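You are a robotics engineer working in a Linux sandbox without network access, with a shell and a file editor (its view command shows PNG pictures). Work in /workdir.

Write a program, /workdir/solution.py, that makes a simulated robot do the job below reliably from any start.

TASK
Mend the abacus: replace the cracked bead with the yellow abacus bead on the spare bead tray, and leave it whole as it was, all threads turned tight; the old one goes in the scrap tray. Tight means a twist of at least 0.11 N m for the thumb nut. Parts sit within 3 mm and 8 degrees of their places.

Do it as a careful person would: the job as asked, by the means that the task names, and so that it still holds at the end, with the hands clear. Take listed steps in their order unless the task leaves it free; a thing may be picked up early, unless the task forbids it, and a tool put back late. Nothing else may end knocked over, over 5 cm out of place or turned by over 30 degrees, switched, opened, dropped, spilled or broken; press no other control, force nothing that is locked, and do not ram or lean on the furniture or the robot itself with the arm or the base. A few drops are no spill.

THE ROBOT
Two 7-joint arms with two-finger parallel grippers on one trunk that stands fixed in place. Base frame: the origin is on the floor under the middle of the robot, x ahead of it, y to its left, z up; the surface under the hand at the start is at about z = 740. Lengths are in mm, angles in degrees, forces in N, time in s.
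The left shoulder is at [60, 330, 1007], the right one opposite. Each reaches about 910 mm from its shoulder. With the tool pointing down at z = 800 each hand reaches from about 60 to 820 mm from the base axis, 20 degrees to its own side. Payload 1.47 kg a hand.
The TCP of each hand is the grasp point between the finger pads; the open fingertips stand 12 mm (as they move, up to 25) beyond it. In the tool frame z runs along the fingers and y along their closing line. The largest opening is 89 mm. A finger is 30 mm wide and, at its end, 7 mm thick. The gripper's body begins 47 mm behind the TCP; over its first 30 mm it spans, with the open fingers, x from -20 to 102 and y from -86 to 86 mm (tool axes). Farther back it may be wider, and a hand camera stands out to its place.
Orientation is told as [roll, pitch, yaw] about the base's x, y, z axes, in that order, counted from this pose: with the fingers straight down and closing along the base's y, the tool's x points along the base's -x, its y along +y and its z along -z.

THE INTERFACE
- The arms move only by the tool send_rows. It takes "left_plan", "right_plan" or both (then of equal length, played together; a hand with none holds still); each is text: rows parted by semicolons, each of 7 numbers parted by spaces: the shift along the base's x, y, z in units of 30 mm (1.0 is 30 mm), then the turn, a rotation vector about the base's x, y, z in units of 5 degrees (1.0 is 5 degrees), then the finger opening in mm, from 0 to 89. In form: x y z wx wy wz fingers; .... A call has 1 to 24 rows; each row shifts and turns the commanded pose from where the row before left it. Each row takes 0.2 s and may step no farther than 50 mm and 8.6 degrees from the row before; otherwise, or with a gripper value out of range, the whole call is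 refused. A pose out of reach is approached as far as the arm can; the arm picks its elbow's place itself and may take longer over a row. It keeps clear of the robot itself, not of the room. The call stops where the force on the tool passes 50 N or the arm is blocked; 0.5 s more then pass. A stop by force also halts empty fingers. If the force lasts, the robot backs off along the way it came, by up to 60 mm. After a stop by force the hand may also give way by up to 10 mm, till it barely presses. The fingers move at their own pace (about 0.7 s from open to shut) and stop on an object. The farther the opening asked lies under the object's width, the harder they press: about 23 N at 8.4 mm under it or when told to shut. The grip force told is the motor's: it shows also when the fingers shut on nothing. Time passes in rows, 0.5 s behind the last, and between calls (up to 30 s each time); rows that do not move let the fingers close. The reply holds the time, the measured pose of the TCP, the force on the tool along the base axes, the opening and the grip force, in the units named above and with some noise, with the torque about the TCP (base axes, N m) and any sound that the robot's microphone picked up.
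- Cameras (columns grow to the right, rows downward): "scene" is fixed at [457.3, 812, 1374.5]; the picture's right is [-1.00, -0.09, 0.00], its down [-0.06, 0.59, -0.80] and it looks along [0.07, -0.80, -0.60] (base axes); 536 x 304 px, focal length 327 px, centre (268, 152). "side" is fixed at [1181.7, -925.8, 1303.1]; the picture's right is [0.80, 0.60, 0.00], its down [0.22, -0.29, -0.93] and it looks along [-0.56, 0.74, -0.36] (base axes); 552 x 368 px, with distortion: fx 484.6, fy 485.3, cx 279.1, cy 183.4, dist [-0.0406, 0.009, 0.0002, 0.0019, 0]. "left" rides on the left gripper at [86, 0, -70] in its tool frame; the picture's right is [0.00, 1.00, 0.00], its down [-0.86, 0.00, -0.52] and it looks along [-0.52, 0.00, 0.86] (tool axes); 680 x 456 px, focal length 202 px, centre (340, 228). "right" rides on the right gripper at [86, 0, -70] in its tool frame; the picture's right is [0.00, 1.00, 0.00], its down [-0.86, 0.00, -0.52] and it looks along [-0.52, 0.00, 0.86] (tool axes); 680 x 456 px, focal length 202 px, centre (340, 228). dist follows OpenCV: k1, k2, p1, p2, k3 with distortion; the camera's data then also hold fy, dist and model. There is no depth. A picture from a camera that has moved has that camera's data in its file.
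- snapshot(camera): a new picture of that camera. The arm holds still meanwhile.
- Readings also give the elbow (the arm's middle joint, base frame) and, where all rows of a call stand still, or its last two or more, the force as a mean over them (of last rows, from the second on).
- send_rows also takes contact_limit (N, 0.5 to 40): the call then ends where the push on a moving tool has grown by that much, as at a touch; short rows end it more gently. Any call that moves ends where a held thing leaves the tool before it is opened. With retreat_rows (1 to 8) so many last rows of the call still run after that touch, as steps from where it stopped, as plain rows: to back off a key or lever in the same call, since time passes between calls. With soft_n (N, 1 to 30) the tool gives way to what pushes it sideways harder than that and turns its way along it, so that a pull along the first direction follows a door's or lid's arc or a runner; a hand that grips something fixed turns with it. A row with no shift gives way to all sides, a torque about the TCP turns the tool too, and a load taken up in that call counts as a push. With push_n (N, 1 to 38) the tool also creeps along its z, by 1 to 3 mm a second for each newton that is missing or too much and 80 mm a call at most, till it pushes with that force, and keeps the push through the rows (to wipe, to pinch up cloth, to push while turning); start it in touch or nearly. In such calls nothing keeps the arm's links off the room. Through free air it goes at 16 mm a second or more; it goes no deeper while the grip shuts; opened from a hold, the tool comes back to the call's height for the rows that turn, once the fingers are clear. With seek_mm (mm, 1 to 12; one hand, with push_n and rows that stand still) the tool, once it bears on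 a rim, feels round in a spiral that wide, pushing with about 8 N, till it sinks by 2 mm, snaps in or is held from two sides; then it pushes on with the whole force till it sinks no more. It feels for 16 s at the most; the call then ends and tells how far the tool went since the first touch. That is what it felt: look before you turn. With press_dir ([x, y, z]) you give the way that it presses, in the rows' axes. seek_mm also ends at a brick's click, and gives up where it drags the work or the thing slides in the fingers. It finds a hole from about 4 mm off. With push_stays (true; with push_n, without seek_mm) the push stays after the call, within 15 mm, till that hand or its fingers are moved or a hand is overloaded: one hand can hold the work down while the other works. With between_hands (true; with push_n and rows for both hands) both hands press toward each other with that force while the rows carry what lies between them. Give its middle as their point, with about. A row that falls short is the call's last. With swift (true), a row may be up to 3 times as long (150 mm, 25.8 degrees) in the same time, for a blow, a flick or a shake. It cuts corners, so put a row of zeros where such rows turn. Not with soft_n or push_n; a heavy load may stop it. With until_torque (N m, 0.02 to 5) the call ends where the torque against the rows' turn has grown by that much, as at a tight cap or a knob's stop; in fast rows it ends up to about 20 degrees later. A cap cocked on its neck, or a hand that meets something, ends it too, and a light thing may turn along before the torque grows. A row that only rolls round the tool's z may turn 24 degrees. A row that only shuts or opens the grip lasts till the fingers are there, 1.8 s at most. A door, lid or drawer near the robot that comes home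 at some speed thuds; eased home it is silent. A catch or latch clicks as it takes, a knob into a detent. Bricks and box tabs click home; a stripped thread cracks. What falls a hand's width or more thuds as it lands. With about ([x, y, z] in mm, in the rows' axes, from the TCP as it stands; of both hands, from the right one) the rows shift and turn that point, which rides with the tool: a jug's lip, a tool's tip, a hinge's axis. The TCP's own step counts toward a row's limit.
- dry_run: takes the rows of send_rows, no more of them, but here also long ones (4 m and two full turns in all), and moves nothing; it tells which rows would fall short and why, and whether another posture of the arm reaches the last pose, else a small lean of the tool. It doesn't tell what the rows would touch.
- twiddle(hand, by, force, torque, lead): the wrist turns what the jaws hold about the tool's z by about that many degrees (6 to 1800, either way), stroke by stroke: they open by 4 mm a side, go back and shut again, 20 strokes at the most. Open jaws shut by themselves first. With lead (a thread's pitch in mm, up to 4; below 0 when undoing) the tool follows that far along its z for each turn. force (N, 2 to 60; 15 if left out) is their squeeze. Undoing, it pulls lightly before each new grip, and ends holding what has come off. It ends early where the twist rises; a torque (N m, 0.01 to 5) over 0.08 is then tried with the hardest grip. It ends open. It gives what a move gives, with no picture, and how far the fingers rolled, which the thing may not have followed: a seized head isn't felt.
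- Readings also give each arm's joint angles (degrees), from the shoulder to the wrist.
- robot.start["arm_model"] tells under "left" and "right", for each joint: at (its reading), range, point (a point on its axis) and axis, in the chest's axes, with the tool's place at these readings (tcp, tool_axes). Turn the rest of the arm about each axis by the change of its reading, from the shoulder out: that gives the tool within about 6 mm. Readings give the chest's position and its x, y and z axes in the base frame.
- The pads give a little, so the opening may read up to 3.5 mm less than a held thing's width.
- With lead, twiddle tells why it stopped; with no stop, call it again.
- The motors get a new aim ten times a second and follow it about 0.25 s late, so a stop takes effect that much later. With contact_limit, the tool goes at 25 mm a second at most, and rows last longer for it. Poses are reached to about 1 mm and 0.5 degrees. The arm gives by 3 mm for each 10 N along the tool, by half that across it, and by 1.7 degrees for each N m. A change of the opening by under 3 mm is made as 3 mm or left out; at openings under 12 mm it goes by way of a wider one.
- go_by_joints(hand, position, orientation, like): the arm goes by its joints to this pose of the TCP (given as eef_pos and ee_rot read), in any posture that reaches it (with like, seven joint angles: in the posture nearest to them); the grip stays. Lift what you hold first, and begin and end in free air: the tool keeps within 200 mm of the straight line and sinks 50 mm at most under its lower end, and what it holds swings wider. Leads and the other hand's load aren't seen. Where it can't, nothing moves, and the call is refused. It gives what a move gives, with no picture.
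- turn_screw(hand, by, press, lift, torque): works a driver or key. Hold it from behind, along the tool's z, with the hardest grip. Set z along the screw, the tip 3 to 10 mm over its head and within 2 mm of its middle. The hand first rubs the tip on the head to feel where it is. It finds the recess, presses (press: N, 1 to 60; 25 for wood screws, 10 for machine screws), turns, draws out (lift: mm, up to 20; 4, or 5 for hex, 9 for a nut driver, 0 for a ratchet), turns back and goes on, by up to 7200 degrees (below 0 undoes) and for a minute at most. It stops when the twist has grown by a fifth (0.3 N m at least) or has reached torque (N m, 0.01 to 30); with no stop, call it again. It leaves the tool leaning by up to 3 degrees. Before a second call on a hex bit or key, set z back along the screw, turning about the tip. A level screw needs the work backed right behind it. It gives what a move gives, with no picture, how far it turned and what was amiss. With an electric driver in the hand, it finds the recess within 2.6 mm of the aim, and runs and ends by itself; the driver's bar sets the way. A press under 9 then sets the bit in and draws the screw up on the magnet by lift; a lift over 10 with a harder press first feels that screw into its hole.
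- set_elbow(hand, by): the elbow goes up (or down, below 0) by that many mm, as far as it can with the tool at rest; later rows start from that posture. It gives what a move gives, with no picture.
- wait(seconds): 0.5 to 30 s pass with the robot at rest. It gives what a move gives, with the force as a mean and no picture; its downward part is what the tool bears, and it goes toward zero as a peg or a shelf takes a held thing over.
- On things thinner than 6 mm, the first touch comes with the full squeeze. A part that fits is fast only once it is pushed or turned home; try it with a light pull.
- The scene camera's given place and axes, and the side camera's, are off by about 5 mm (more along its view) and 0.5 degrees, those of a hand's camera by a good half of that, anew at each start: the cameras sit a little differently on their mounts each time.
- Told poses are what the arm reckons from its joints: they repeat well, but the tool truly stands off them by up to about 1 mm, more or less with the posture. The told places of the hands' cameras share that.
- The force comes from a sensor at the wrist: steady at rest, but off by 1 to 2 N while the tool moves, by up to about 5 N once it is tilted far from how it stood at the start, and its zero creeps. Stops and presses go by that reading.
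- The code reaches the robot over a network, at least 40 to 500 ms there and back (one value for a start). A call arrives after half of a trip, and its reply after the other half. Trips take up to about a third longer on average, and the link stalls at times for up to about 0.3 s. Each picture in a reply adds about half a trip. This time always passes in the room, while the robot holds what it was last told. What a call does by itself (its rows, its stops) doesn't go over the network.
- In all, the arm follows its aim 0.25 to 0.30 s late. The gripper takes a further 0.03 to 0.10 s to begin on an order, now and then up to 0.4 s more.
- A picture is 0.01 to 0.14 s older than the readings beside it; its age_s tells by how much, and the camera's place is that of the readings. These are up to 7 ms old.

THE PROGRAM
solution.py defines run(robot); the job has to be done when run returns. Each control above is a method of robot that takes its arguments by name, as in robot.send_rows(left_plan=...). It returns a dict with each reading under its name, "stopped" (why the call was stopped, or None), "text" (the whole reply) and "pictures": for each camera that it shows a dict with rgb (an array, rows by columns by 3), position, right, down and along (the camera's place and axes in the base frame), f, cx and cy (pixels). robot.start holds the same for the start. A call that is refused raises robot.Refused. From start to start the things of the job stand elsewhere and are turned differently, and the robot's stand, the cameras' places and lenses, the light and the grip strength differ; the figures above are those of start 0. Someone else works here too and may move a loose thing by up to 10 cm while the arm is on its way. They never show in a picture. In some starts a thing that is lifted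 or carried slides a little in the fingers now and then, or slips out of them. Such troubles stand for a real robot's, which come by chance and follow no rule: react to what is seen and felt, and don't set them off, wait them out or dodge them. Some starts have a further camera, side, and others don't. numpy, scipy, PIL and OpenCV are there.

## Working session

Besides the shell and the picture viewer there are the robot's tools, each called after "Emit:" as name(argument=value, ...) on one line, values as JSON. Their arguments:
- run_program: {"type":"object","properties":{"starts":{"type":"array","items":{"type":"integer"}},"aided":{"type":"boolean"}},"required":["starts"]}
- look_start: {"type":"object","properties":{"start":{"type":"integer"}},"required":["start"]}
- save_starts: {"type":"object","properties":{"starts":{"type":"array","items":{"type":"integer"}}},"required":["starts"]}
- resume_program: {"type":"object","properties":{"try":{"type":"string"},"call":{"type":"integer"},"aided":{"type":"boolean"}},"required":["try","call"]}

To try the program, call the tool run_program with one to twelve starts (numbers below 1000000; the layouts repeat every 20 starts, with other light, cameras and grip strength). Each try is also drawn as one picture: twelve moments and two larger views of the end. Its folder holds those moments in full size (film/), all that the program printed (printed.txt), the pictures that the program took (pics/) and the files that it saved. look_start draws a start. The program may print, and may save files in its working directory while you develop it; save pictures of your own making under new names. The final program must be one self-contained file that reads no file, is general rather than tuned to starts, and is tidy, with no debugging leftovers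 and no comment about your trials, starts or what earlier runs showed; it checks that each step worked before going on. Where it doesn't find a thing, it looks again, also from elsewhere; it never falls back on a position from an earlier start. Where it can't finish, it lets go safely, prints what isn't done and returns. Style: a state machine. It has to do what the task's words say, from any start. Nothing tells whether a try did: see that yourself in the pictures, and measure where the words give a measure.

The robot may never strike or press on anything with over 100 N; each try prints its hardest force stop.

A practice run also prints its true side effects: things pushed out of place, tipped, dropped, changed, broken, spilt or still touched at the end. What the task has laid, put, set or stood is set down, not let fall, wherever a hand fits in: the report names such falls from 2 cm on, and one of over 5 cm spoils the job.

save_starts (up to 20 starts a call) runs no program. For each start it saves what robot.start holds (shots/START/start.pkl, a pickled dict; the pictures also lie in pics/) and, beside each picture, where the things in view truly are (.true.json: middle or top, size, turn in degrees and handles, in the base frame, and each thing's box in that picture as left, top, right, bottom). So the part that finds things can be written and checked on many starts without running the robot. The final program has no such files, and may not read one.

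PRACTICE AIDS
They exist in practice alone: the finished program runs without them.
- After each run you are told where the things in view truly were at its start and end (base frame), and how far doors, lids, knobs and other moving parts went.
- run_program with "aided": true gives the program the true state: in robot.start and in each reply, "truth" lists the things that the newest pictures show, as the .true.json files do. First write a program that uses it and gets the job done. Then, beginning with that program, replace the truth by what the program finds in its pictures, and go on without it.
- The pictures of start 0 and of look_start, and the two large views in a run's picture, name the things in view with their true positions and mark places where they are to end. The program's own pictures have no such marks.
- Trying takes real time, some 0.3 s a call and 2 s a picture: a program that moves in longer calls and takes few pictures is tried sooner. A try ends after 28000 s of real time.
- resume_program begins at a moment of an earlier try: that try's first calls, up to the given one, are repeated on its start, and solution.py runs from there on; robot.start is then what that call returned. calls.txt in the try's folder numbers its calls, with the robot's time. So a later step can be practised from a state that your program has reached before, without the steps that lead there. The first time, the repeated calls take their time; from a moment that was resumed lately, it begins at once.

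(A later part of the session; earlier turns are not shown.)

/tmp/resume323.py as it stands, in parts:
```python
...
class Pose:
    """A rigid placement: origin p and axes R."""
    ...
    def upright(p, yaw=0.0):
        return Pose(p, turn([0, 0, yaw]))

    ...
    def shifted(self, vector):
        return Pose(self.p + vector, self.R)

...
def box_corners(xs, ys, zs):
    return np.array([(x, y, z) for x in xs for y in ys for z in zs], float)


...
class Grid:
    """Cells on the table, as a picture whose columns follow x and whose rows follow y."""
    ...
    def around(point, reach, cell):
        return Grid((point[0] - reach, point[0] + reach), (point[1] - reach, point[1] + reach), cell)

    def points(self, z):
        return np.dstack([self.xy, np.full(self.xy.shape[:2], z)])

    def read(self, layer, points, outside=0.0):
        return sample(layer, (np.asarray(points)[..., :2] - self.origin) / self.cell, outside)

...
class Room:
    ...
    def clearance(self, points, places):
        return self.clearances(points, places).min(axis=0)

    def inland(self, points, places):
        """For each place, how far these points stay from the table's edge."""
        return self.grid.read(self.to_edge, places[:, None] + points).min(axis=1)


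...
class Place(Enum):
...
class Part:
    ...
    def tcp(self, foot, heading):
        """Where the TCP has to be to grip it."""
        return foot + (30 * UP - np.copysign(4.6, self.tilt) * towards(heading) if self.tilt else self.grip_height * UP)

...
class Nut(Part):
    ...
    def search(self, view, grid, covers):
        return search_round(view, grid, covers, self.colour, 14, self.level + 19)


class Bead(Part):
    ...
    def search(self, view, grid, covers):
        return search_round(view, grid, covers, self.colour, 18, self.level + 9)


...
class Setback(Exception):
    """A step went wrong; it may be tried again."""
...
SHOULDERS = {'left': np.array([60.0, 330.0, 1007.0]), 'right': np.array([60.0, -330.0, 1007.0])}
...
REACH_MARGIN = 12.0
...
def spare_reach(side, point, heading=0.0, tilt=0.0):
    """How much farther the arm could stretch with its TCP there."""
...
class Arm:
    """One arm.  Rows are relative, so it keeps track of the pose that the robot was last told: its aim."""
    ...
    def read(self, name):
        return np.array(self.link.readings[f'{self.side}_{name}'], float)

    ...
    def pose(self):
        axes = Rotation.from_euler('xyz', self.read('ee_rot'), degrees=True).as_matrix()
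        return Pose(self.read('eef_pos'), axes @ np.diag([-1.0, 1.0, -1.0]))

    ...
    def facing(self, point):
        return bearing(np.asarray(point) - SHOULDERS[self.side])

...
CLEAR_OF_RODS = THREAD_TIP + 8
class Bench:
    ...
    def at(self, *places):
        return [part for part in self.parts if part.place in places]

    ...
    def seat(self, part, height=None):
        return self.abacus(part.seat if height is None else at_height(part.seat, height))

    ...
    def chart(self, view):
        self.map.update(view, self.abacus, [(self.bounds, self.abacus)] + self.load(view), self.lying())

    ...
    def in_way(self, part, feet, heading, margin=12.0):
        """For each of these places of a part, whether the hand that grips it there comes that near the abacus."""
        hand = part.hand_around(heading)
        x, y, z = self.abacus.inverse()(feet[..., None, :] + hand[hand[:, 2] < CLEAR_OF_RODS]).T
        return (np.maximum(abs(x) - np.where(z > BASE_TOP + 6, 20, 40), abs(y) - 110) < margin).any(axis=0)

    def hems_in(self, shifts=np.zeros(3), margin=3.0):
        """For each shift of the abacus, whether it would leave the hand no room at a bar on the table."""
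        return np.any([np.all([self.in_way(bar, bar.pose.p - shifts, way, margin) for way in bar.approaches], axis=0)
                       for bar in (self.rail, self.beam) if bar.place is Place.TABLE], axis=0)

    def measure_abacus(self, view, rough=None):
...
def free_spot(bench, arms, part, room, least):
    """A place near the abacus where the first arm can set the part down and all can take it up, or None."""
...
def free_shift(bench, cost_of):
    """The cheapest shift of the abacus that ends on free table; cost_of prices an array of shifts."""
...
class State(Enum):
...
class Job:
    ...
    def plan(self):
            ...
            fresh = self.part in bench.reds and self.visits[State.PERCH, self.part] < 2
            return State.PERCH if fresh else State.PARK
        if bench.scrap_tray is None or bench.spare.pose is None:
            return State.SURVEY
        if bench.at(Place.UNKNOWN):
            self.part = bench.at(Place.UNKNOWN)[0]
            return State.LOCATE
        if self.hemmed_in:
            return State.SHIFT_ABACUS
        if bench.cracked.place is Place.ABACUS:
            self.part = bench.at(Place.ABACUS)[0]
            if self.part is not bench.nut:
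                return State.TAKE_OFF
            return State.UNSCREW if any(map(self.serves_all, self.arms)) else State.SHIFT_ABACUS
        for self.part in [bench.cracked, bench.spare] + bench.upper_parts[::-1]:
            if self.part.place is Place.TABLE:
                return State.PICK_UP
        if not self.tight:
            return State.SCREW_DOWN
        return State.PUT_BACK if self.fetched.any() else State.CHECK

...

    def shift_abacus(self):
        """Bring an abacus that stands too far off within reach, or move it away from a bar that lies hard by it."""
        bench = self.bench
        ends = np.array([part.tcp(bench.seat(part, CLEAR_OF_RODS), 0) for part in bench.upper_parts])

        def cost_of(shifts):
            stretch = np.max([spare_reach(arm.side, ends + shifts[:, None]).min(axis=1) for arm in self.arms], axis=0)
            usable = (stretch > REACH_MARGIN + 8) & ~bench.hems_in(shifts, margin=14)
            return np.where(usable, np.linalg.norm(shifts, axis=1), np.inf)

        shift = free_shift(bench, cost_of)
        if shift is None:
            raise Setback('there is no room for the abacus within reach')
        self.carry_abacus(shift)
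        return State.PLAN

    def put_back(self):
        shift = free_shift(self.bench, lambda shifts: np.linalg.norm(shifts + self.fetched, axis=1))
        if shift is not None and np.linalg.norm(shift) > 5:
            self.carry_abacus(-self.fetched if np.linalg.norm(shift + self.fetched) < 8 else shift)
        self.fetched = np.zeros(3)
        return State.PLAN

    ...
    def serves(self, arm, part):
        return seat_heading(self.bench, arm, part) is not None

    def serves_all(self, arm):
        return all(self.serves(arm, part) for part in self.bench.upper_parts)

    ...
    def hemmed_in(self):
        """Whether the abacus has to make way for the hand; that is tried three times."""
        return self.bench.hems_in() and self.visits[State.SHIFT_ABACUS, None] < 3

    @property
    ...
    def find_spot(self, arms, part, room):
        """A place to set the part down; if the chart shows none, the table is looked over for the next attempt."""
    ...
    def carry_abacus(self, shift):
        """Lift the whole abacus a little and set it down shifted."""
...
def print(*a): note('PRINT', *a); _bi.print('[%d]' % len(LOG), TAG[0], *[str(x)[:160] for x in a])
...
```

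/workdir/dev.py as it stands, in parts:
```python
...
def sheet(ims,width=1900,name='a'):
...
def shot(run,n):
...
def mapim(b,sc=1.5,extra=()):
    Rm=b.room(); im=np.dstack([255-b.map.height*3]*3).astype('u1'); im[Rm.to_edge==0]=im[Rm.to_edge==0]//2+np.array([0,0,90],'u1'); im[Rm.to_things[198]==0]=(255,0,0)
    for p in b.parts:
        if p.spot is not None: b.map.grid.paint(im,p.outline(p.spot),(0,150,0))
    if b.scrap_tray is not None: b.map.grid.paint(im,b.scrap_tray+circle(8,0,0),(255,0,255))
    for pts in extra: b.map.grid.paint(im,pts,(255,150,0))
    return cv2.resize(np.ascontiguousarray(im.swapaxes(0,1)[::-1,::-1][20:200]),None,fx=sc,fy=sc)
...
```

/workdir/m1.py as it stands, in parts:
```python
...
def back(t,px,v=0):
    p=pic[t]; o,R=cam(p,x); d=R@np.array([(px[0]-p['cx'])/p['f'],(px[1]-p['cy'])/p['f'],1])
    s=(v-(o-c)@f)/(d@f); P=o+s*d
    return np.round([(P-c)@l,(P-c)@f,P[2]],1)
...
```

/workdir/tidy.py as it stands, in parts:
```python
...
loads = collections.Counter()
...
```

```bash
cd /workdir && cat src/e_arm.py; grep -n "class Room" -A75 src/c_find.py; cat restore.py | cut -c1-250; cat mk.sh; ls -lt t*.py | head -4; cat t45.py t44.py | cut -c1-250
```

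```text
# ---------------------------------------------------------------- the arms

class Setback(Exception):
    """A step went wrong; it may be tried again."""


class Slipped(Setback):
    """The held part has left the fingers."""


SHOULDERS = {'left': np.array([60.0, 330.0, 1007.0]), 'right': np.array([60.0, -330.0, 1007.0])}
TRAVEL = TABLE + 245
REACH_MARGIN = 12.0
WRIST_RANGE = 150.0


def tool_axes(heading, tilt=0.0):
    """The hand's camera sits on the side of the heading; tilt leans the fingertips that way."""
    return turn([0, 0, heading]) @ turn([0, -tilt, 0]) @ np.diag([1.0, -1.0, -1.0])


def spare_reach(side, point, heading=0.0, tilt=0.0):
    """How much farther the arm could stretch with its TCP there."""
    axis = tool_axes(heading, tilt)[:, 2]
    wrist = np.asarray(point) - 247 * axis - SHOULDERS[side]
    along = wrist @ axis
    across = np.linalg.norm(wrist - along[..., None] * axis, axis=-1)
    return 649 - np.hypot(along, across - 76)


class Link:
    """The robot and its newest readings."""

    def __init__(self, robot):
        self.robot, self.readings = robot, dict(robot.start)

    def call(self, control, **arguments):
        try:
            reply = getattr(self.robot, control)(**arguments)
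        except self.robot.Refused as refusal:
            raise Setback(f'{control} was refused: {refusal}')
        self.readings.update(reply)
        return reply


class Arm:
    """One arm.  Rows are relative, so it keeps track of the pose that the robot was last told: its aim."""

    def __init__(self, link, side):
        self.link, self.side, self.outward = link, side, np.sign(SHOULDERS[side][1])
        self.grip, self.load_width, self.unloaded = 89.0, None, np.zeros(3)
        self.mount, self.calibrated, self.rounds = np.zeros(6), False, 0
        self.aim = self.pose

    def read(self, name):
        return np.array(self.link.readings[f'{self.side}_{name}'], float)

    @property
    def pose(self):
        axes = Rotation.from_euler('xyz', self.read('ee_rot'), degrees=True).as_matrix()
        return Pose(self.read('eef_pos'), axes @ np.diag([-1.0, 1.0, -1.0]))

    @property
    def gap(self):
        return float(self.read('finger_gap'))

    @property
    def heading(self):
        """Not wrapped: it tells how far the wrist is wound."""
        wound = self.facing(self.aim.p) + self.read('joint angles')[6] * self.outward
        return wound + wrap(bearing(self.aim.R[:, 1]) + 90 - wound)

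    @property
    def tilt(self):
        return np.degrees(np.arcsin(self.aim.R[2, 0]))

    @property
    def awkward(self):
        """Whether the elbow has swung far to one side, from where the arm may run into the end of a joint."""
        joints = self.read('joint angles')
        return abs(joints[2]) > (30 if joints[1] < 0 else 70 if abs(joints[6]) < 100 else 100)

    def facing(self, point):
        return bearing(np.asarray(point) - SHOULDERS[self.side])

    def unwound(self, heading, point):
        """That heading, as the wrist best takes it at that point."""
        return self.facing(point) + wrap(heading - self.facing(point))

    def reaches(self, point, heading=0.0, tilt=0.0):
        return spare_reach(self.side, point, heading, tilt) > REACH_MARGIN

    def within_reach(self, point, heading, tilt=0.0):
        """That point, or the nearest one towards the shoulder that the arm reaches."""
        point = np.array(point, float)
        for _ in range(4):
            point -= max(REACH_MARGIN - spare_reach(self.side, point, heading, tilt), 0) * towards(self.facing(point))
        return point

    def send(self, rows, **options):
        """Send rows of shift, turn and opening; tells why they were stopped, or None."""
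        plan = ';'.join(' '.join(f'{value:.5f}' for value in (*(shift / 30), *(rotvec / 5), grip))
                        for shift, rotvec, grip in rows)
        stopped = self.link.call('send_rows', **{f'{self.side}_plan': plan}, **options)['stopped']
        if self.load_width and self.gap < self.load_width - 5:
            self.aim, self.load_width = self.pose, None
            raise Slipped('the part slipped out of the fingers')
        return stopped

    def line(self, shift, swing, count):
        """Poses from the aim along a shift and a swing of heading and tilt; high up, they bend to stay within reach."""
        poses, angles = [self.aim], np.array([self.heading, self.tilt])
        for share in np.arange(1, count + 1) / count:
            place, lean = self.aim.p + share * shift, angles + share * swing
            poses.append(Pose(self.within_reach(place, *lean) if share < 1 and place[2] > TRAVEL - 20 else place,
                              tool_axes(*lean) if swing.any() else self.aim.R))
        return poses

    def drive(self, point=None, heading=None, tilt=None, step=35.0, **options):
        """Send a move that is straight as far as the arm's reach allows; tells why it was stopped, or None."""
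        start = self.aim
        shift = np.zeros(3) if point is None else np.asarray(point, float) - start.p
        swing = np.array([0 if heading is None else heading - self.heading, 0 if tilt is None else tilt - self.tilt])
        count = int(np.ceil(max(1, np.linalg.norm(shift) / step, np.linalg.norm(swing) / 8)))
        for count in (count, 2 * count, 4 * count):
            poses = self.line(shift, swing, count)
            rows = [(b.p - a.p, Rotation.from_matrix(b.R @ a.R.T).as_rotvec(degrees=True), self.grip)
                    for a, b in zip(poses, poses[1:])]
            if all(np.linalg.norm(row[0]) < 49 and np.linalg.norm(row[1]) < 8.5 for row in rows):
                break
        for first in range(0, count, 24):
            stopped = self.send(rows[first:first + 24], **options)
            if stopped:
                self.aim = self.pose
                if "row's line" in stopped and shift.any() and not swing.any():
                    self.aim = start.shifted(shift * ((self.pose.p - start.p) @ shift) / (shift @ shift))
                return stopped
        self.aim = poses[-1]
        return None

    def move(self, point=None, heading=None, tilt=None, step=35.0):
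        """A move through free air, which has to arrive."""
        stopped = self.drive(point, heading, tilt, step)
        miss = self.pose.p - self.aim.p
        twist = Rotation.from_matrix(self.pose.R @ self.aim.R.T).as_rotvec(degrees=True)
        if stopped or np.linalg.norm(miss) > 6 or np.linalg.norm(twist) > 3:
            self.aim = self.pose
            raise Setback(f'the {self.side} arm did not get there: {stopped or "out of reach"}')
        self.aim = Pose(self.aim.p + 0.3 * miss, turn(0.3 * twist) @ self.aim.R)

    def feel(self, point, limit=3.0, step=4.5):
        """A slow move that ends at a touch; tells whether it touched."""
        touched = self.drive(point, step=step, contact_limit=limit) is not None
        if not touched and np.linalg.norm(self.pose.p - self.aim.p) > 6:
            self.aim = self.pose
            raise Setback(f'the {self.side} arm fell short')
        return touched

    def slide(self, point):
        """A slow move that goes on past a light rub; tells whether it arrived."""
        return any(not self.feel(point, limit) for limit in (3.0, 3.5, 4.0))

    def ease_down(self):
        """Press down and give way to the sides, so that a part caught on the tip of a rod centres itself."""
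        self.send([(np.zeros(3), np.zeros(3), self.grip)] * 5, push_n=5, soft_n=1, press_dir=[0, 0, -1])
        self.aim = self.pose

    def roll(self, angle, rise=0.0, step=23.9, **options):
        """Turn the hand about the vertical, anticlockwise as seen from above; tells whether it was stopped."""
        count = int(np.ceil(abs(angle) / step))
        rows = [(rise / count * UP, angle / count * UP, self.grip)] * count
        if abs(rise) > 1:
            rows = [(rise * UP, 0 * UP, self.grip)] + [(0 * UP, *row[1:]) for row in rows]
        stopped = self.send(rows, **options)
        self.aim = Pose(self.aim.p + rise * UP, turn(angle * UP) @ self.aim.R)
        if stopped or options:
            self.aim = self.pose
        return stopped is not None

    def fingers(self, opening):
        self.load_width = None
        if opening != self.grip:
            self.grip = float(opening)
            self.send([(np.zeros(3), np.zeros(3), self.grip)])

    def grasp(self, width):
        self.unloaded = self.read('contact_force')
        self.fingers(0)
        if not -3 < self.gap - width < 1.6:
            raise Setback(f'the fingers shut to {self.gap:.0f} mm instead of {width:.0f}')
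        self.load_width = width

    def relax(self):
        """Yield to the sideways pull of a fixed thing in the fingers."""
        pull = at_height(self.read('contact_force') - self.unloaded, 0)
        if np.linalg.norm(pull) > 1.2:
            self.drive(self.aim.p + 0.3 * pull)

    def rise(self, height=TRAVEL):
        if self.aim.p[2] < height - 3:
            self.move(self.within_reach(at_height(self.aim.p, height), self.heading, self.tilt))

    def travel(self, point, heading, tilt=0.0, gently=False):
        """Go to a point by way of a height that clears the abacus; gently, the hand feels its way down from there."""
        if apart(point, self.aim.p) > 12 or abs(heading - self.heading) > 6 or abs(tilt - self.tilt) > 4:
            self.rise()
            if self.awkward:
                self.square_up(point)
            self.move(self.within_reach(at_height(point, max(TRAVEL, point[2])), heading, tilt), heading, tilt)
        if gently and not self.slide(point):
            raise Setback(f'the {self.side} hand met something on its way down')
        if np.linalg.norm(self.aim.p - point) > 1 or abs(heading - self.heading) + abs(tilt - self.tilt) > 0.5:
            self.move(point, heading, tilt)

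    def square_up(self, point):
        """Take the posture with the elbow above the line from the shoulder to the hand, if there is a way to it."""
        self.rise(1070)
        facing = self.facing(point)
        point = self.within_reach(at_height(point, 1070), facing) - 30 * towards(facing)
        posture = [-facing * self.outward, 20, 0, 90, 0, 70, 0]
        for ahead in (0, -30, -60):
            with suppress(Setback):
                self.link.call('go_by_joints', hand=self.side, position=(point + ahead * towards(facing)).tolist(),
                               orientation=[0, 0, wrap(facing + 180)], like=posture)
                self.aim = self.pose
                return

    def rest(self):
        """Get out of the other arm's way."""
        point = np.array([390, 500 * self.outward, 1070])
        self.rise(1070)
        self.move(point, np.clip(self.heading, self.facing(point) - 140, self.facing(point) + 140), 0.0)

    def look(self):
        picture = self.link.call('snapshot', camera=self.side)['pictures'][self.side]
        return View(picture, self.mount, self.pose, self.gap)

    def look_from(self, point, heading, tilt):
        self.travel(self.within_reach(point, heading, tilt), heading, tilt)
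        return self.look()

    def look_over(self, point, heading, tilt):
        """A look at a place on the table from above, with the fingers not in the way."""
        return self.look_from(at_height(point, TRAVEL) - (20 + 3 * tilt) * towards(heading), heading, tilt)

    def look_around(self):
        """Views that together show all of the table within this arm's reach, each round from other places."""
        ahead, aside = [(0, 0), (90, -70), (-20, 90)][self.rounds % 3]
        self.rounds += 1
        for x, y in ((450, -170), (410, 120), (430, 380), (410, 600)):
            point = np.array([x + ahead, (y + aside) * self.outward, 1060.0])
            yield self.look_from(point, 0.7 * self.facing(point), 25)
174:class Room:
175-    """Distances to the table's edge, and to the things that reach each level; within a thing they are negative."""
176-
177-    def __init__(self, grid, to_edge, to_things):
178-        self.grid, self.to_edge, self.to_things = grid, to_edge, to_things
179-
180-    def clearances(self, points, places):
181-        """For each level and place, how far these points, set down there, stay from the things of that level."""
182-        return np.array([self.grid.read(distance, places[:, None] + points[points[:, 2] < level + 6], 99.0).min(axis=1)
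183-                         for level, distance in self.to_things.items()])
184-
185-    def clearance(self, points, places):
186-        return self.clearances(points, places).min(axis=0)
187-
188-    def inland(self, points, places):
189-        """For each place, how far these points stay from the table's edge."""
190-        return self.grid.read(self.to_edge, places[:, None] + points).min(axis=1)
from dev import *
import base64, zlib
run,call,stop=sys.argv[1],int(sys.argv[2]),int(sys.argv[3])
L=readlog(run); n=snaps(run,call+1)[0]; v,b=shot(run,n)
for m in snaps(run,0,call):
    w,bb=shot(run,m); k=L[m-1]
    if w.tool is not None and bb.abacus is not None and k['tag'].startswith(('survey','park','unscrew')) and (k['tag'].startswith(('survey','park')) or m<45):
        side=list(k['pics'])[0]; w.mount=L[n-1]['mounts'].get(side,np.zeros(6)); bb.map=b.map; bb.chart(w)
S=dict(bench=L[n-1]['bench'],height=b.map.height,votes=b.map.votes_for_table,mounts=L[n-1]['mounts'],side=list(L[n-1]['pics'])[0])
open('/tmp/x.py','w').write('''
import base64 as _b, zlib as _z
_S = _pk.loads(_z.decompress(_b.b64decode(%r)))
_init = Job.__init__
def _restored(self, robot):
    robot.start.setdefault('pictures', {})
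    _init(self, robot); b = self.bench; P = lambda t: None if t is None else Pose(*t); s = _S['bench']
    b.abacus = P(s['abacus']); b.scrap_tray = s['tray']; b.map.height = _S['height']; b.map.votes_for_table = _S['votes']
    for p, (pl, pose, ih, seat, spot) in zip(b.parts, s['parts']):
        p.place = Place[pl]; p.pose = P(pose); p.in_hand = P(ih); p.seat = seat; p.spot = P(spot)
    for a in self.arms:
        a.grip = round(a.gap)
        if a.side in _S['mounts'] and _S['mounts'][a.side].any(): a.mount, a.calibrated = _S['mounts'][a.side], True
        if a.side == _S['side']: self.arm = a
    self.abacus_lost, self.start_views, self.tight, self.undone = False, None, False, THREAD_ANGLE
Job.__init__ = _restored
_plan = Job.plan
Job.plan = lambda self: State.DONE if len(LOG) > %d else _plan(self)
''' % (base64.b64encode(zlib.compress(pickle.dumps(S))).decode(),stop))
print(n,[(p.name,p.place.name) for p in b.parts]); sheet([mapim(b)])
cat src/[a-y]_*.py src/z_dev.py $1 > solution.py
-rw-r--r-- 1 agent agent 1328 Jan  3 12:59 t45.py
-rw-r--r-- 1 agent agent 1728 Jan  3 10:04 tidy.py
-rw-r--r-- 1 agent agent 1054 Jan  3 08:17 t44.py
-rw-r--r-- 1 agent agent  475 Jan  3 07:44 t43.py
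from dev import *
s,out=pickle.load(open('runs/037_start323/probe.pkl','rb'))
b=Bench(); b.abacus=Pose.upright([684,114,740],-4); b.scrap_tray=np.array([598,-194,740.])
b.rail.place=Place.TABLE; b.rail.pose=Pose.upright([612,60,740],-177)
print('probe',b.hems_in(),[b.in_way(b.rail,b.rail.pose.p,h) for h in b.rail.approaches], b.hems_in(np.array([[0,0,0],[20,0,0],[40,0,0.]]),14))
b.rail.place=Place.ABACUS; print('none',b.hems_in(),~b.hems_in(np.zeros((4,3))))
for d in sorted(glob.glob('runs/035_*')):
    L=pickle.load(open(d+'/log.pkl','rb')); res={}
    for k in L:
        if k['bench'] and k['tag'].startswith('pick_up'):
            side=list(k['pics'])[0]; t=toolpose(k['read'],side)
            if t.p[2]>800: continue
            b=Bench(); b.abacus=Pose(*k['bench']['abacus'])
            for p,(pl,pose,ih,seat,spot) in zip(b.parts,k['bench']['parts']):
                p.place=Place[pl]; p.pose=pose and Pose(*pose)
                if p.name==k['tag'].split(':')[1]: part=p
            if part.place is not Place.TABLE: continue
            h=bearing(t.R[:,1])+90
            res[part.name[:6]]=(next((m for m in range(0,60,2) if b.in_way(part,part.pose.p,h,m)),99), 'FLIP' if isinstance(part,Bar) and abs(wrap(h-90-part.pose.yaw))>90 else '')
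    print(d[-3:],' '.join(f'{n}:{m}{f}' for n,(m,f) in res.items()))
from dev import *
import dev
def on_tips(b,part,view):
    opts=[]
    for z in (ROD_TIP,THREAD_TIP):
        for roll in (-30,-15,0,15,30):
            p=Pose(b.seat(part,z),b.abacus.R).nudged([0,0,0,0,roll,0])
            opts.append(fit([view],part.shape,capture([view],part.shape,p,8,6,axes=(0,2,5)),(4,4,5,4,10,4)))
    return max(opts,key=itemgetter(1))
ims=[]
for run,ns,name in (('032_start248',(104,106,108),'rail'),('032_start250',(102,104,106),'rail'),('032_start240',(105,),'rail'),('032_start253',(124,126,128,130),'rail'),('030_start143',(115,117,119,410),'rail'),('032_start149',(200,202,204),'beam'),(
    for n in ns:
        try: v,b=shot(run,n)
        except Exception as e: continue
        part=getattr(b,name); t=time.time(); p,s=on_tips(b,part,v); q=b.abacus.inverse()*p
        print(run,n,q.p,Rotation.from_matrix(q.R).as_rotvec(degrees=True),'%.2f %.1fs'%(s,time.time()-t))
        if run[-3:] in('248','250','t53'): ims.append(overlay(v,[(part.shape,p)],2))
    dev._VC.clear()
sheet(ims)
```

```bash
cd /workdir && sed -n 95,174p src/c_find.py; cat dev.py | cut -c1-260; grep -nE "top rail|shift_ab|put_back|PRINT" runs/036_start323/notes.txt | grep -vE "s0\.[4-7]" | cut -c1-170 | head -90
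```

```text
        return np.mean([grid.slid(holes, y * along) for y in (-POST_Y, -ROD_PITCH, 0, ROD_PITCH, POST_Y)], axis=0) \
            * np.mean([grid.slid(face - holes, y * along) for y in (-72, -25, 25, 72)], axis=0)

    return [pose.nudged([0, slip, 0, 0, 0, 0]) for pose in grid.peaks(score_at, np.arange(-90, 90, 2.5), 0.3, 70)[:2]
            for slip in (0, -47, 47, -94, 94)]


def search_scrap_tray(view, covers):
    """The middle of the grey tray that stands free on the table, or None.  Its walls are darker than its floor."""
    grid = Grid.around(view.camera.p, 1.1 * (view.camera.p[2] - TABLE), 3.0)
    points = grid.points(TABLE + 15)
    pixels, shown = view.project(points), view.shows(points, covers)
    grey, wood = (sample(view.colour(colour), pixels) * shown for colour in ('grey', 'wood'))
    light, wood_around = sample(view.rgb, pixels)[..., 1], grid.ring_mean(wood, 80, 100)
    floor, walls = (grid.ring_mean(light, *radii) * wood_around / (grid.ring_mean(light * wood, 80, 100) + 1)
                    for radii in ((0, 35), (45, 57)))
    free = wood_around > 0.8 * grid.ring_mean(shown, 80, 100)
    likely = (grid.ring_mean(shown, 0, 80) > 0.97) & (grid.ring_mean(grey, 0, 45) > 0.55) \
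        & (floor > 0.68) & (floor < 1.15) & (walls < 0.88)
    peaks = grid.peaks(lambda yaw: grid.blurred(shown - wood, 32) * free * (walls > 0.45), [0.0], 0.65, 100)
    return next((pose.p for pose in peaks if grid.read(likely.astype(np.float32), pose.p) > 0.5), None)


class TableMap:
    """How high things stand on the table, as far as the hands' cameras tell."""
    LOW, TALL, ABACUS = 30, 75, 198

    def __init__(self):
        self.grid = Grid((150, 1050), (-750, 1000), 4.0)
        self.height = np.full(self.grid.xy.shape[:2], self.TALL, np.uint8)
        self.votes_for_table = np.zeros(self.height.shape)

    def update(self, view, abacus, covers, parts):
        """Enter what a view shows; the abacus, the known parts and glare on wood known to be bare are left out."""
        points = self.grid.points(TABLE)
        near = np.linalg.norm(self.grid.xy - view.camera.p[:2], axis=-1) < 1.2 * (view.camera.p[2] - TABLE)
        shown, open_air = np.zeros_like(near), np.zeros_like(near)
        shown[near] = view.shows(points[near], covers)
        shown = cv2.erode(shown.astype(np.uint8), np.ones((5, 5))) > 0
        open_air[shown] = view.shows(points[shown], parts)
        pixels = view.project(points)
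        light = self.grid.blurred(np.log(sample(view.rgb, pixels) + 6), 2.5)
        edge = np.hypot(*(cv2.Sobel(light, -1, *order) for order in ((1, 0), (0, 1)))).max(axis=-1) > 0.8
        glare = (sample(view.colour('bright'), pixels) > 0.5) & (self.height == 0)
        foreign = (sample(view.colour('wood'), pixels) < 0.5) & ~glare
        tall = cv2.morphologyEx((foreign & (sample(view.colour('pale'), pixels) < 0.5)).astype(np.uint8),
                                cv2.MORPH_OPEN, np.ones((3, 3))) > 0
        busy = (edge | foreign) & ~(cv2.dilate((shown & ~open_air).astype(np.uint8), np.ones((5, 5))) > 0)
        _, labels, sizes, _ = cv2.connectedComponentsWithStats(busy.astype(np.uint8))
        busy &= sizes[labels, cv2.CC_STAT_AREA] > 25
        self.height[shown] = (busy * np.where(tall, self.TALL, self.LOW))[shown]
        self.votes_for_table[shown] += np.where(busy, -2, 1)[shown]
        self.grid.paint(self.height, abacus(box_corners((-56, 56), (-126, 126), (0,))), 0)

    def table_top(self):
        """The outline of the wide stretches of bare wood."""
        bare = cv2.morphologyEx((self.votes_for_table > 0).astype(np.uint8), cv2.MORPH_OPEN, np.ones((13, 13)))
        _, labels, sizes, _ = cv2.connectedComponentsWithStats(bare)
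        wide = (bare > 0) & (sizes[labels, cv2.CC_STAT_AREA] > 1500)
        top = np.zeros_like(self.height)
        if wide.any():
            self.grid.paint(top, self.grid.xy[wide], 1)
        return top

    def room(self, abacus, outlines, tray=None):
        """The free space between the things seen, the abacus and the outlines; a tray at that point is left out."""
        grid, top = self.grid, self.table_top()
        height = self.height * cv2.erode(top, np.ones((5, 5)))
        if tray is not None:
            height[(np.linalg.norm(grid.xy - tray[:2], axis=-1) < 95) & (height == self.LOW)] = 0
        for outline in outlines:
            grid.paint(height, outline, self.LOW)
        if abacus is not None:
            grid.paint(height, abacus(box_corners((-46, 46), (-118, 118), (0,))), self.ABACUS)
        distance = lambda free: cv2.distanceTransform(free.astype(np.uint8), cv2.DIST_L2, 5).clip(0, 99) * grid.cell
        return Room(grid, distance(top), {level: distance(height < level) - distance(height >= level)
                                          for level in (self.LOW, self.TALL, self.ABACUS)})


class Room:
import pickle,glob,json,os,sys,time
import numpy as np, cv2
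exec(compile(''.join(open(f).read() for f in sorted(glob.glob('/workdir/src/[a-y]_*.py'))),'all','exec'))
def toolpose(rd,h):
    return Pose(rd[h+'_eef_pos'],Rotation.from_euler('xyz',rd[h+'_ee_rot'],degrees=True).as_matrix()@np.diag([-1.,1,-1]))
def load(run,mount=np.zeros(6)):
    out=[]
    for s in pickle.load(open(f'/workdir/runs/{run}/shots.pkl','rb')):
        h=s['cam']; v=View(s['pic'],mount,toolpose(s['read'],h),s['read'][h+'_finger_gap']) if h in('left','right') else View(s['pic'])
        v.tag=s['tag']; v.read=s['read']; v.raw=s['pic']['rgb']; out.append(v)
    return out
def overlay(v,items,sc=3,pad=25,box=None,hand=False,text=''):
    im=cv2.resize(np.ascontiguousarray(getattr(v,'raw',v.rgb.astype('u1'))),None,fx=sc,fy=sc,interpolation=cv2.INTER_CUBIC); P=[]
    for it in items:
        e=Edges(v,it[0],it[1],2,*it[2:]); ok=e.agreement() if len(e.points) else []
        for p,o in zip(e.pixels,ok):
            cv2.circle(im,tuple(int(round(a)) for a in (p+.5)*sc-.5),1,(0,255,0) if o else (255,0,255),-1)
        P.append(e.pixels)
    if hand:
        for s in v.hand:
            px=v.project(v.tool(np.vstack([np.linspace(a,b,8) for a in s.corners for b in s.corners]))); px=px[px[:,0]>-900]
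            if len(px): cv2.polylines(im,[cv2.convexHull(((px+.5)*sc).astype('i4'))],True,(0,255,255),1)
    if box is None:
        P=np.vstack(P); 
        box=(max(0,P[:,0].min()-pad),max(0,P[:,1].min()-pad),P[:,0].max()+pad,P[:,1].max()+pad) if len(P) else (0,0,680,456)
    l,t,r,b=[int(a*sc) for a in box]; im=im[t:b,l:r].copy()
    cv2.putText(im,getattr(v,'tag','')+' '+text,(3,14),0,0.5,(0,255,255),1); return im
def sheet(ims,width=1900,name='a'):
    rows=[[]]; w=0
    for i in ims:
        i=i[:,:width]
        if w+i.shape[1]>width: rows.append([]); w=0
        rows[-1].append(i); w+=i.shape[1]
    H=[max(i.shape[0] for i in r) for r in rows]; W=np.zeros((sum(H),max(sum(i.shape[1] for i in r) for r in rows),3),'u1'); y=0
    for r,h in zip(rows,H):
        x=0
        for i in r: W[y:y+i.shape[0],x:x+i.shape[1]]=i if i.ndim==3 else i[...,None]; x+=i.shape[1]
        y+=h
    cv2.imwrite(f'/workdir/v/{name}.png',W[...,::-1])
def truth_abacus(rd):
    t=[t for t in rd['truth'] if t['name']=='abacus base'][0]
    return Pose.upright([*t['centre'][:2],740],t['yaw']+90)
np.set_printoptions(precision=2,suppress=True,linewidth=200)
def start_views(s):
    d=pickle.load(open(f'/workdir/shots/{s}/start.pkl','rb')); out={}
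    for c,p in d['pictures'].items():
        v=View(p,np.zeros(6),toolpose(d,c),89) if c in('left','right') else View(p); v.raw=p['rgb']; v.tag=f'{s}{c}'; out[c]=v
    T=[t for f in glob.glob(f'/workdir/shots/{s}/pics/*.true.json') for t in json.load(open(f))['things']]
    return out,T
sh=lambda S,y,z:[s.moved(Pose([0,y,z])) for s in S]
FULL=frame_shape()+bead_shape('yellow',0,78)+sh(bar_shape(4.3,7),0,BEAM_SEAT)+sum([bead_shape('red',y,126) for y in(-50,0,50)],[])+sh(bar_shape(3.6,3.6),0,RAIL_SEAT)+sh(nut_shape(),0,170)
def readlog(run): return pickle.load(open(f'/workdir/runs/{run}/log.pkl','rb'))
def logviews(run,tags=None,mount=None):
    L=readlog(run); F=sorted(glob.glob(f'/workdir/runs/{run}/pics/*.json'),key=lambda f:int(os.path.basename(f).split('_')[0])); M={}
    for f in F:
        j=json.load(open(f)); M[(tuple(np.round(j['position'],1)),j.get('age_s'))]=f[:-4]+'png'
    out=[]
    for n,k in enumerate(L):
        if k['control']!='snapshot' or (tags and not any(t in k['tag'] for t in tags)): continue
        for c,p in k['pics'].items():
            f=M.get((tuple(np.round(p['position'],1)),p.get('age_s')))
            if f is None: continue
            rgb=cv2.imread(f)[...,::-1]; p={**p,'rgb':rgb}
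            v=View(p,k['mounts'].get(c,np.zeros(6)) if mount is None else mount,toolpose(k['read'],c),k['read'][c+'_finger_gap']) if c in('left','right') else View(p)
            v.raw=rgb; v.tag=f"{n+1} {k['tag']}"; v.read=k['read']; v.n=n+1; out.append(v)
    return out
def bench_at(L,n):
    k=L[n-1]; b=Bench(); P=lambda t: None if t is None else Pose(*t); s=k['bench']
    b.abacus=P(s['abacus']); b.scrap_tray=s['tray']
    for p,(pl,pose,ih,seat,spot) in zip(b.parts,s['parts']):
        p.place=Place[pl]; p.pose=P(pose); p.in_hand=P(ih); p.seat=seat; p.spot=P(spot)
    return b
_VC={}
def shot(run,n):
    if run not in _VC:
        M={}
        for f in glob.glob(f'/workdir/runs/{run}/pics/*.json'):
            if f.endswith('true.json'): continue
            j=json.load(open(f)); M.setdefault((tuple(np.round(j['position'],1)),j.get('age_s')),[]).append(f[:-4]+'png')
        _VC[run]=(readlog(run),M)
    L,M=_VC[run]; k=L[n-1]
    (c,p),=k['pics'].items(); rgb=cv2.imread(sorted(M[(tuple(np.round(p['position'],1)),p.get('age_s'))])[0])[...,::-1]; p={**p,'rgb':rgb}
    v=View(p,k['mounts'].get(c,np.zeros(6)),toolpose(k['read'],c),k['read'][c+'_finger_gap']) if c in('left','right') else View(p)
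    v.raw=rgb; v.tag=f"{run[-2:]}/{n} {k['tag']}"; v.read=k['read']; v.n=n; v.truth=k['reply'].get('truth')
    return v,bench_at(L,n)
def snaps(run,a=0,b=10**9):
    if run not in _VC: shot(run,next(i+1 for i,k in enumerate(readlog(run)) if k['control']=='snapshot'))
    return [i+1 for i,k in enumerate(_VC[run][0]) if k['control']=='snapshot' and a<=i+1<=b]
def show(run,ns,sc=1,name='a',marks=True,box=(0,0,680,456),width=2100):
    ims=[]
    for n in ns:
        v,b=shot(run,n); it=[]
        if marks and v.tool is not None and b.abacus is not None: it=[(b.abacus_shape(),b.abacus,b.load(v))]+b.load(v)
        ims.append(overlay(v,it,sc,box=box,hand=marks and v.tool is not None))
    sheet(ims,width,name)
def mapim(b,sc=1.5,extra=()):
    Rm=b.room(); im=np.dstack([255-b.map.height*3]*3).astype('u1'); im[Rm.to_edge==0]=im[Rm.to_edge==0]//2+np.array([0,0,90],'u1'); im[Rm.to_things[198]==0]=(255,0,0)
    for p in b.parts:
        if p.spot is not None: b.map.grid.paint(im,p.outline(p.spot),(0,150,0))
    if b.scrap_tray is not None: b.map.grid.paint(im,b.scrap_tray+circle(8,0,0),(255,0,255))
    for pts in extra: b.map.grid.paint(im,pts,(255,150,0))
    return cv2.resize(np.ascontiguousarray(im.swapaxes(0,1)[::-1,::-1][20:200]),None,fx=sc,fy=sc)
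def surveyed(run,upto=26):
    ns=snaps(run,0,upto); vb=[shot(run,n) for n in ns]; b=vb[-1][1]
    for v,bb in vb[1:]:
        if v.tag.split()[1].startswith('survey'):
            v.mount=vb[-1][0].mount; b.chart(v)
    return b,[v for v,_ in vb]grep: runs/036_start323/notes.txt: No such file or directory
```

```bash
cd /workdir && ls runs/036_start323 | head; cat runs/036_start323/printed.txt; ls runs/036_start323/pics | grep png | tr '\n' ' '; cat > t46.py <<'E'
from dev import *
import re,base64,zlib
S=pickle.loads(zlib.decompress(base64.b64decode(re.search(r"b64decode\('([^']+)'",open('/tmp/resume323.py').read()).group(1))))
v,b=shot('040_start323',2)
b.map.height=S['height']; b.map.votes_for_table=S['votes']
b.rail.pose=Pose.upright([610.9,60.5,740],-176.9); b.chart(v)
print(b.abacus.p,b.abacus.yaw,[(p.name,p.place.name) for p in b.parts])
ends=np.array([p.tcp(b.seat(p,CLEAR_OF_RODS),0) for p in b.upper_parts])
shifts=Grid.around(np.zeros(2),160,4.0).points(0.0).reshape(-1,3)
base=box_corners((-40,0,40),np.linspace(-110,110,12),(0,))@b.abacus.R.T
room,places=b.room(abacus=False),b.abacus.p+shifts
free=(room.clearance(base,places)>6)&(room.inland(base,places)>3)
st=np.max([spare_reach(s,ends+shifts[:,None]).min(axis=1) for s in SHOULDERS],axis=0)
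for ap in (None,-86.9,93.1):
    b.rail.approach=ap
    for m in (3,14):
        ok=~b.hems_in(shifts,m)
        for nm,mask in (('hem',ok),('hem+free',ok&free),('hem+reach',ok&(st>20)),('all',ok&free&(st>20))):
            c=np.where(mask,np.linalg.norm(shifts,axis=1),np.inf); print(ap,m,nm,mask.sum(),shifts[c.argmin()] if mask.any() else None, st[c.argmin()].round() if mask.any() else '')
sheet([mapim(b,3),v.raw])
E
python3 t46.py
```

```text
calls.txt
film.png
printed.txt
solution.py
pick_up: the top rail has moved
pick_up: the left arm did not get there: stopped in row 5 (left hand): the force on the tool passed its limit at 50 N (the readings are from after the stop); the commanded pose is now the measured one
The abacus is mended: the spare bead is on, the nut is tight and the cracked bead is in the scrap tray.
[681.22 114.74 740.12] -3.73872795478837 [('thumb nut', 'TABLE'), ('top rail', 'TABLE'), ('first red bead', 'ABACUS'), ('second red bead', 'ABACUS'), ('third red bead', 'ABACUS'), ('beam', 'ABACUS'), ('cracked bead', 'SCRAP_TRAY'), ('spare bead', 'ABACUS')]
None 3 hem 3055 [28.  0.  0.] -2.0
None 3 hem+free 236 [28.  0.  0.] -2.0
None 3 hem+reach 461 [24. 56.  0.] 21.0
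None 3 all 14 [24. 56.  0.] 21.0
None 14 hem 2669 [40.  0.  0.] -12.0
None 14 hem+free 138 [40.  0.  0.] -12.0
None 14 hem+reach 240 [36. 96.  0.] 20.0
None 14 all 0 None 
-86.9 3 hem 3008 [28.  0.  0.] -2.0
-86.9 3 hem+free 231 [28.  0.  0.] -2.0
-86.9 3 hem+reach 461 [24. 56.  0.] 21.0
-86.9 3 all 14 [24. 56.  0.] 21.0
-86.9 14 hem 2619 [40.  0.  0.] -12.0
-86.9 14 hem+free 130 [40.  0.  0.] -12.0
-86.9 14 hem+reach 240 [36. 96.  0.] 20.0
-86.9 14 all 0 None 
93.1 3 hem 2713 [28.  0.  0.] -2.0
93.1 3 hem+free 236 [28.  0.  0.] -2.0
93.1 3 hem+reach 119 [24. 56.  0.] 21.0
93.1 3 all 14 [24. 56.  0.] 21.0
93.1 14 hem 2471 [40.  0.  0.] -12.0
93.1 14 hem+free 138 [40.  0.  0.] -12.0
93.1 14 hem+reach 42 [36. 96.  0.] 20.0
93.1 14 all 0 None ls: cannot access 'runs/036_start323/pics': No such file or directory
```

View /workdir/v/a.png

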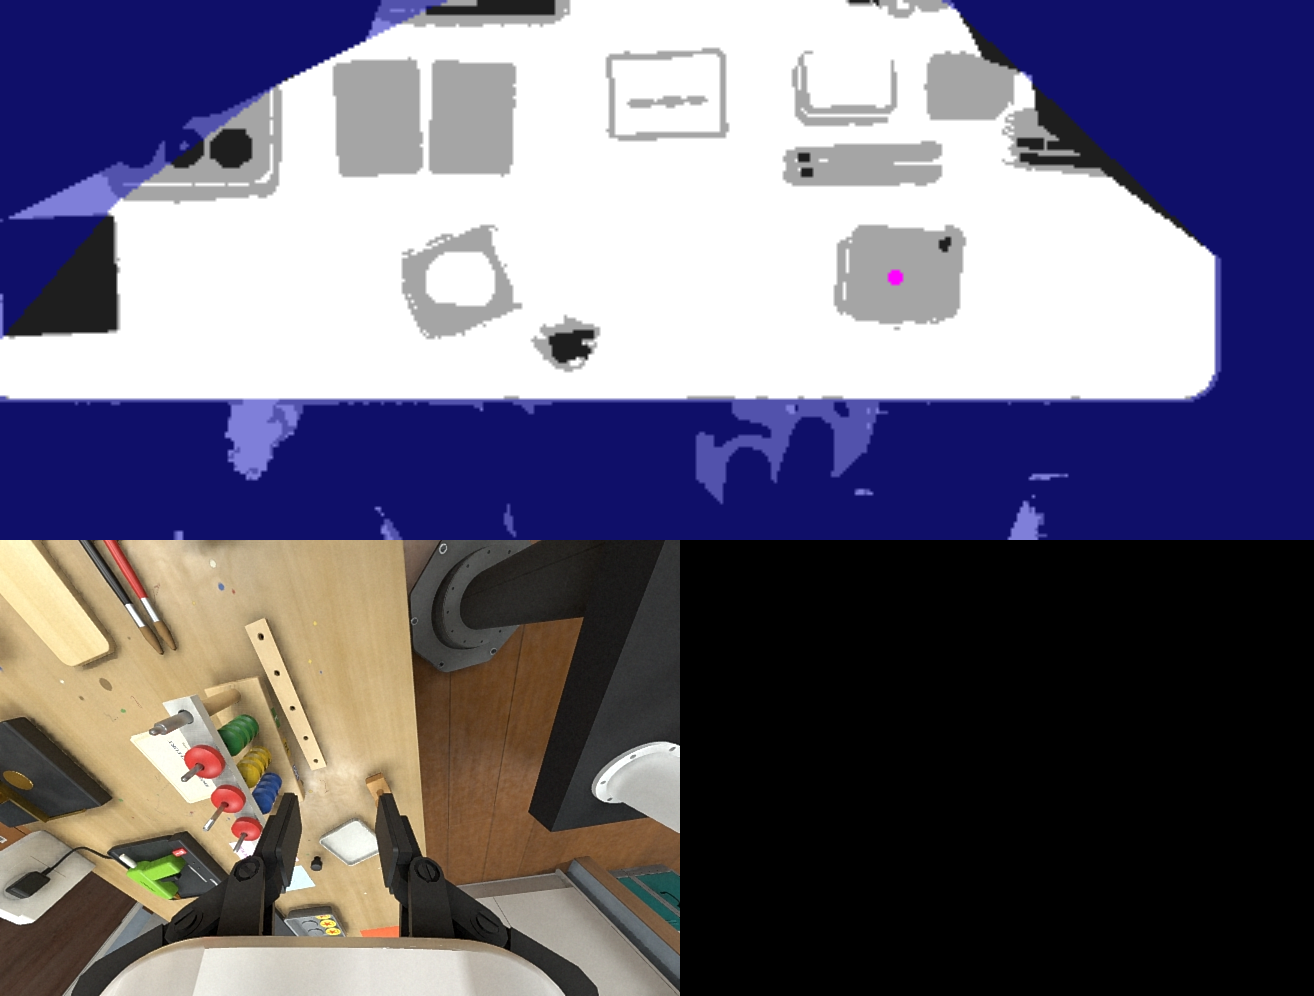

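```bash
cd /workdir && mv src/final_v13.keep /workdir/final_v13.keep && cp -r src /tmp/src_v13 && python3 - <<'E'
def sub(f,a,b):
    s=open(f).read(); assert s.count(a)==1,(f,a,s.count(a)); open(f,'w').write(s.replace(a,b))
sub('src/f_bench.py','''    def hems_in(self, shifts=np.zeros(3), margin=3.0):
        """For each shift of the abacus, whether it would leave the hand no room at a bar on the table."""
        return np.any([np.all([self.in_way(bar, bar.pose.p - shifts, way, margin) for way in bar.approaches], axis=0)
                       for bar in (self.rail, self.beam) if bar.place is Place.TABLE], axis=0)
''','''    def hems_in(self, bar, shifts=np.zeros(3), margin=3.0):
        """For each shift of the abacus, whether it would leave the hand no room at that bar on the table."""
        return np.all([self.in_way(bar, bar.pose.p - shifts, way, margin) for way in bar.approaches], axis=0)
''')
sub('src/f_bench.py','''    @property
    def handle(self):
''','''    @property
    def lying_bars(self):
        return [part for part in self.at(Place.TABLE) if isinstance(part, Bar)]

    @property
    def handle(self):
''')
s=open('src/g_plan.py').read()
s+='''

def shift_into_reach(bench, arms, parts):
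    """The least shift of the abacus after which one arm reaches all these parts and no bar is hemmed in, or None."""
    def stretch(arm, part, shifts):
        heading = arm.facing(bench.abacus.p)
        return spare_reach(arm.side, part.tcp(bench.seat(part, CLEAR_OF_RODS), heading) + shifts, heading, part.tilt)

    def cost_of(shifts):
        best = np.max([np.min([stretch(arm, part, shifts) for part in parts], axis=0) for arm in arms], axis=0)
        cramped = np.any([bench.hems_in(bar, shifts, margin=14) for bar in bench.lying_bars], axis=0)
        return np.where((best > REACH_MARGIN + 8) & ~cramped, np.linalg.norm(shifts, axis=1), np.inf)

    return free_shift(bench, cost_of)
'''
open('src/g_plan.py','w').write(s)
J='src/h_job.py'
s=open(J).read(); a=s.index('    def shift_abacus(self):'); b=s.index('    def put_back(self):')
s=s[:a]+'''    def shift_abacus(self):
        """Bring an abacus that stands too far off within reach, or move it away from a bar that lies hard by it.
        If that takes it too far off, the bar is given another spot, so that the abacus can come back."""
        bench = self.bench
        shift, hemmed = shift_into_reach(bench, self.arms, bench.upper_parts), []
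        if shift is None:
            hemmed = list(filter(bench.hems_in, bench.lying_bars))
            shift = shift_into_reach(bench, self.arms, [bench.handle]) if hemmed else None
        if shift is None:
            raise Setback('there is no room for the abacus within reach')
        for bar in hemmed:
            bar.spot = self.find_spot([self.arm], bar, bench.room(bar))
        self.carry_abacus(shift)
        return State.PLAN

'''+s[b:]
open(J,'w').write(s)
sub(J,'''            return State.SHIFT_ABACUS
        if bench.cracked.place is Place.ABACUS:
            self.part = bench.at(Place.ABACUS)[0]
            if self.part is not bench.nut:
                return State.TAKE_OFF
''','''            return State.SHIFT_ABACUS
        for self.part in bench.lying_bars:
            if self.part.spot is not None:
                return State.PICK_UP
        if bench.cracked.place is Place.ABACUS:
            self.part = bench.at(Place.ABACUS)[0]
            if self.part is not bench.nut:
                return State.TAKE_OFF if self.served(self.part) else State.SHIFT_ABACUS
''')
sub(J,'''            if self.part.place is Place.TABLE:
                return State.PICK_UP
''','''            if self.part.place is Place.TABLE:
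                return State.PICK_UP if self.served(self.part) else State.SHIFT_ABACUS
''')
sub(J,'''    def serves_all(self, arm):
''','''    def served(self, part):
        return any(self.serves(arm, part) for arm in self.arms)

    def serves_all(self, arm):
''')
sub(J,'''        return self.bench.hems_in() and self.visits[State.SHIFT_ABACUS, None] < 3
''','''        return any(map(self.bench.hems_in, self.bench.lying_bars)) and self.visits[State.SHIFT_ABACUS, None] < 3
''')
E
grep -n "hems_in\|\.spot" src/[a-y]_*.py | cut -c1-170
cat > t47.py <<'E'
from dev import *
import re,base64,zlib
S=pickle.loads(zlib.decompress(base64.b64decode(re.search(r"b64decode\('([^']+)'",open('/tmp/resume323.py').read()).group(1))))
v,b=shot('040_start323',2)
b.map.height=S['height']; b.map.votes_for_table=S['votes']
b.rail.pose=Pose.upright([610.9,60.5,740],-176.9); b.chart(v); b.rail.approach=-86.9
class L: readings=v.read
arms=[Arm(L,s) for s in SHOULDERS]
print(shift_into_reach(b,arms,b.upper_parts)); s=shift_into_reach(b,arms,[b.handle]); print(s, list(filter(b.hems_in,b.lying_bars)))
spot=free_spot(b,arms[:1],b.rail,b.room(b.rail),8); print(spot.p,spot.yaw)
b.abacus=b.abacus.shifted(s); b.rail.pose=spot; b.rail.approach=None
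print(shift_into_reach(b,arms,b.upper_parts))
b.rail.place=b.nut.place=Place.ABACUS; b.abacus=Pose.upright([720,97,740],-3); print('start',shift_into_reach(b,arms,b.upper_parts))
E
python3 t47.py
cat src/[a-y]_*.py > solution.py && python3 tidy.py && cp solution.py /tmp/final_v14.py && tail -n +2037 /tmp/resume323.py > /tmp/hooks323.py && cat /tmp/final_v14.py /tmp/hooks323.py > solution.py
```

```text
src/d_parts.py:28:        self.spot = None      # the place on the table that is kept for it
src/f_bench.py:64:        outlines = [other.outline(other.pose if other.place is Place.TABLE else other.spot) for other in self.parts
src/f_bench.py:65:                    if other is not part and (other.place is Place.TABLE or other.spot is not None)]
src/f_bench.py:76:    def hems_in(self, bar, shifts=np.zeros(3), margin=3.0):
src/g_plan.py:87:        cramped = np.any([bench.hems_in(bar, shifts, margin=14) for bar in bench.lying_bars], axis=0)
src/h_job.py:76:            if self.part.spot is not None:
src/h_job.py:120:            hemmed = list(filter(bench.hems_in, bench.lying_bars))
src/h_job.py:125:            bar.spot = self.find_spot([self.arm], bar, bench.room(bar))
src/h_job.py:173:            if part.spot is None or not arm.reaches(part.tcp(part.spot.p, part.spot.yaw + 90) + 60 * UP,
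src/h_job.py:174:                                                    part.spot.yaw + 90, part.tilt):
src/h_job.py:175:                part.spot = self.find_spot(arms, part, bench.room(part))
src/h_job.py:176:            heading = arm.unwound(part.spot.yaw + 90, part.spot.p)
src/h_job.py:177:            self.watch(arm.look_over(part.spot.p, heading, part.tilt))
src/h_job.py:178:            foot, part.spot = part.spot.p, None
src/h_job.py:218:                part.spot = None
src/h_job.py:534:        return any(map(self.bench.hems_in, self.bench.lying_bars)) and self.visits[State.SHIFT_ABACUS, None] < 3
src/h_job.py:554:            if part.spot is None and part.place is Place.ABACUS:
src/h_job.py:555:                part.spot = self.find_spot([self.arm], part, bench.room(part))
None
[40.  0.  0.] [<dev.Rail object at 0x7ff416f61400>]
[538.  66. 740.] -180.0
[-32.  12.   0.]
start [-36.  20.   0.]
lines 2058 long [] trailing []
never read []
undefined []
words []
```

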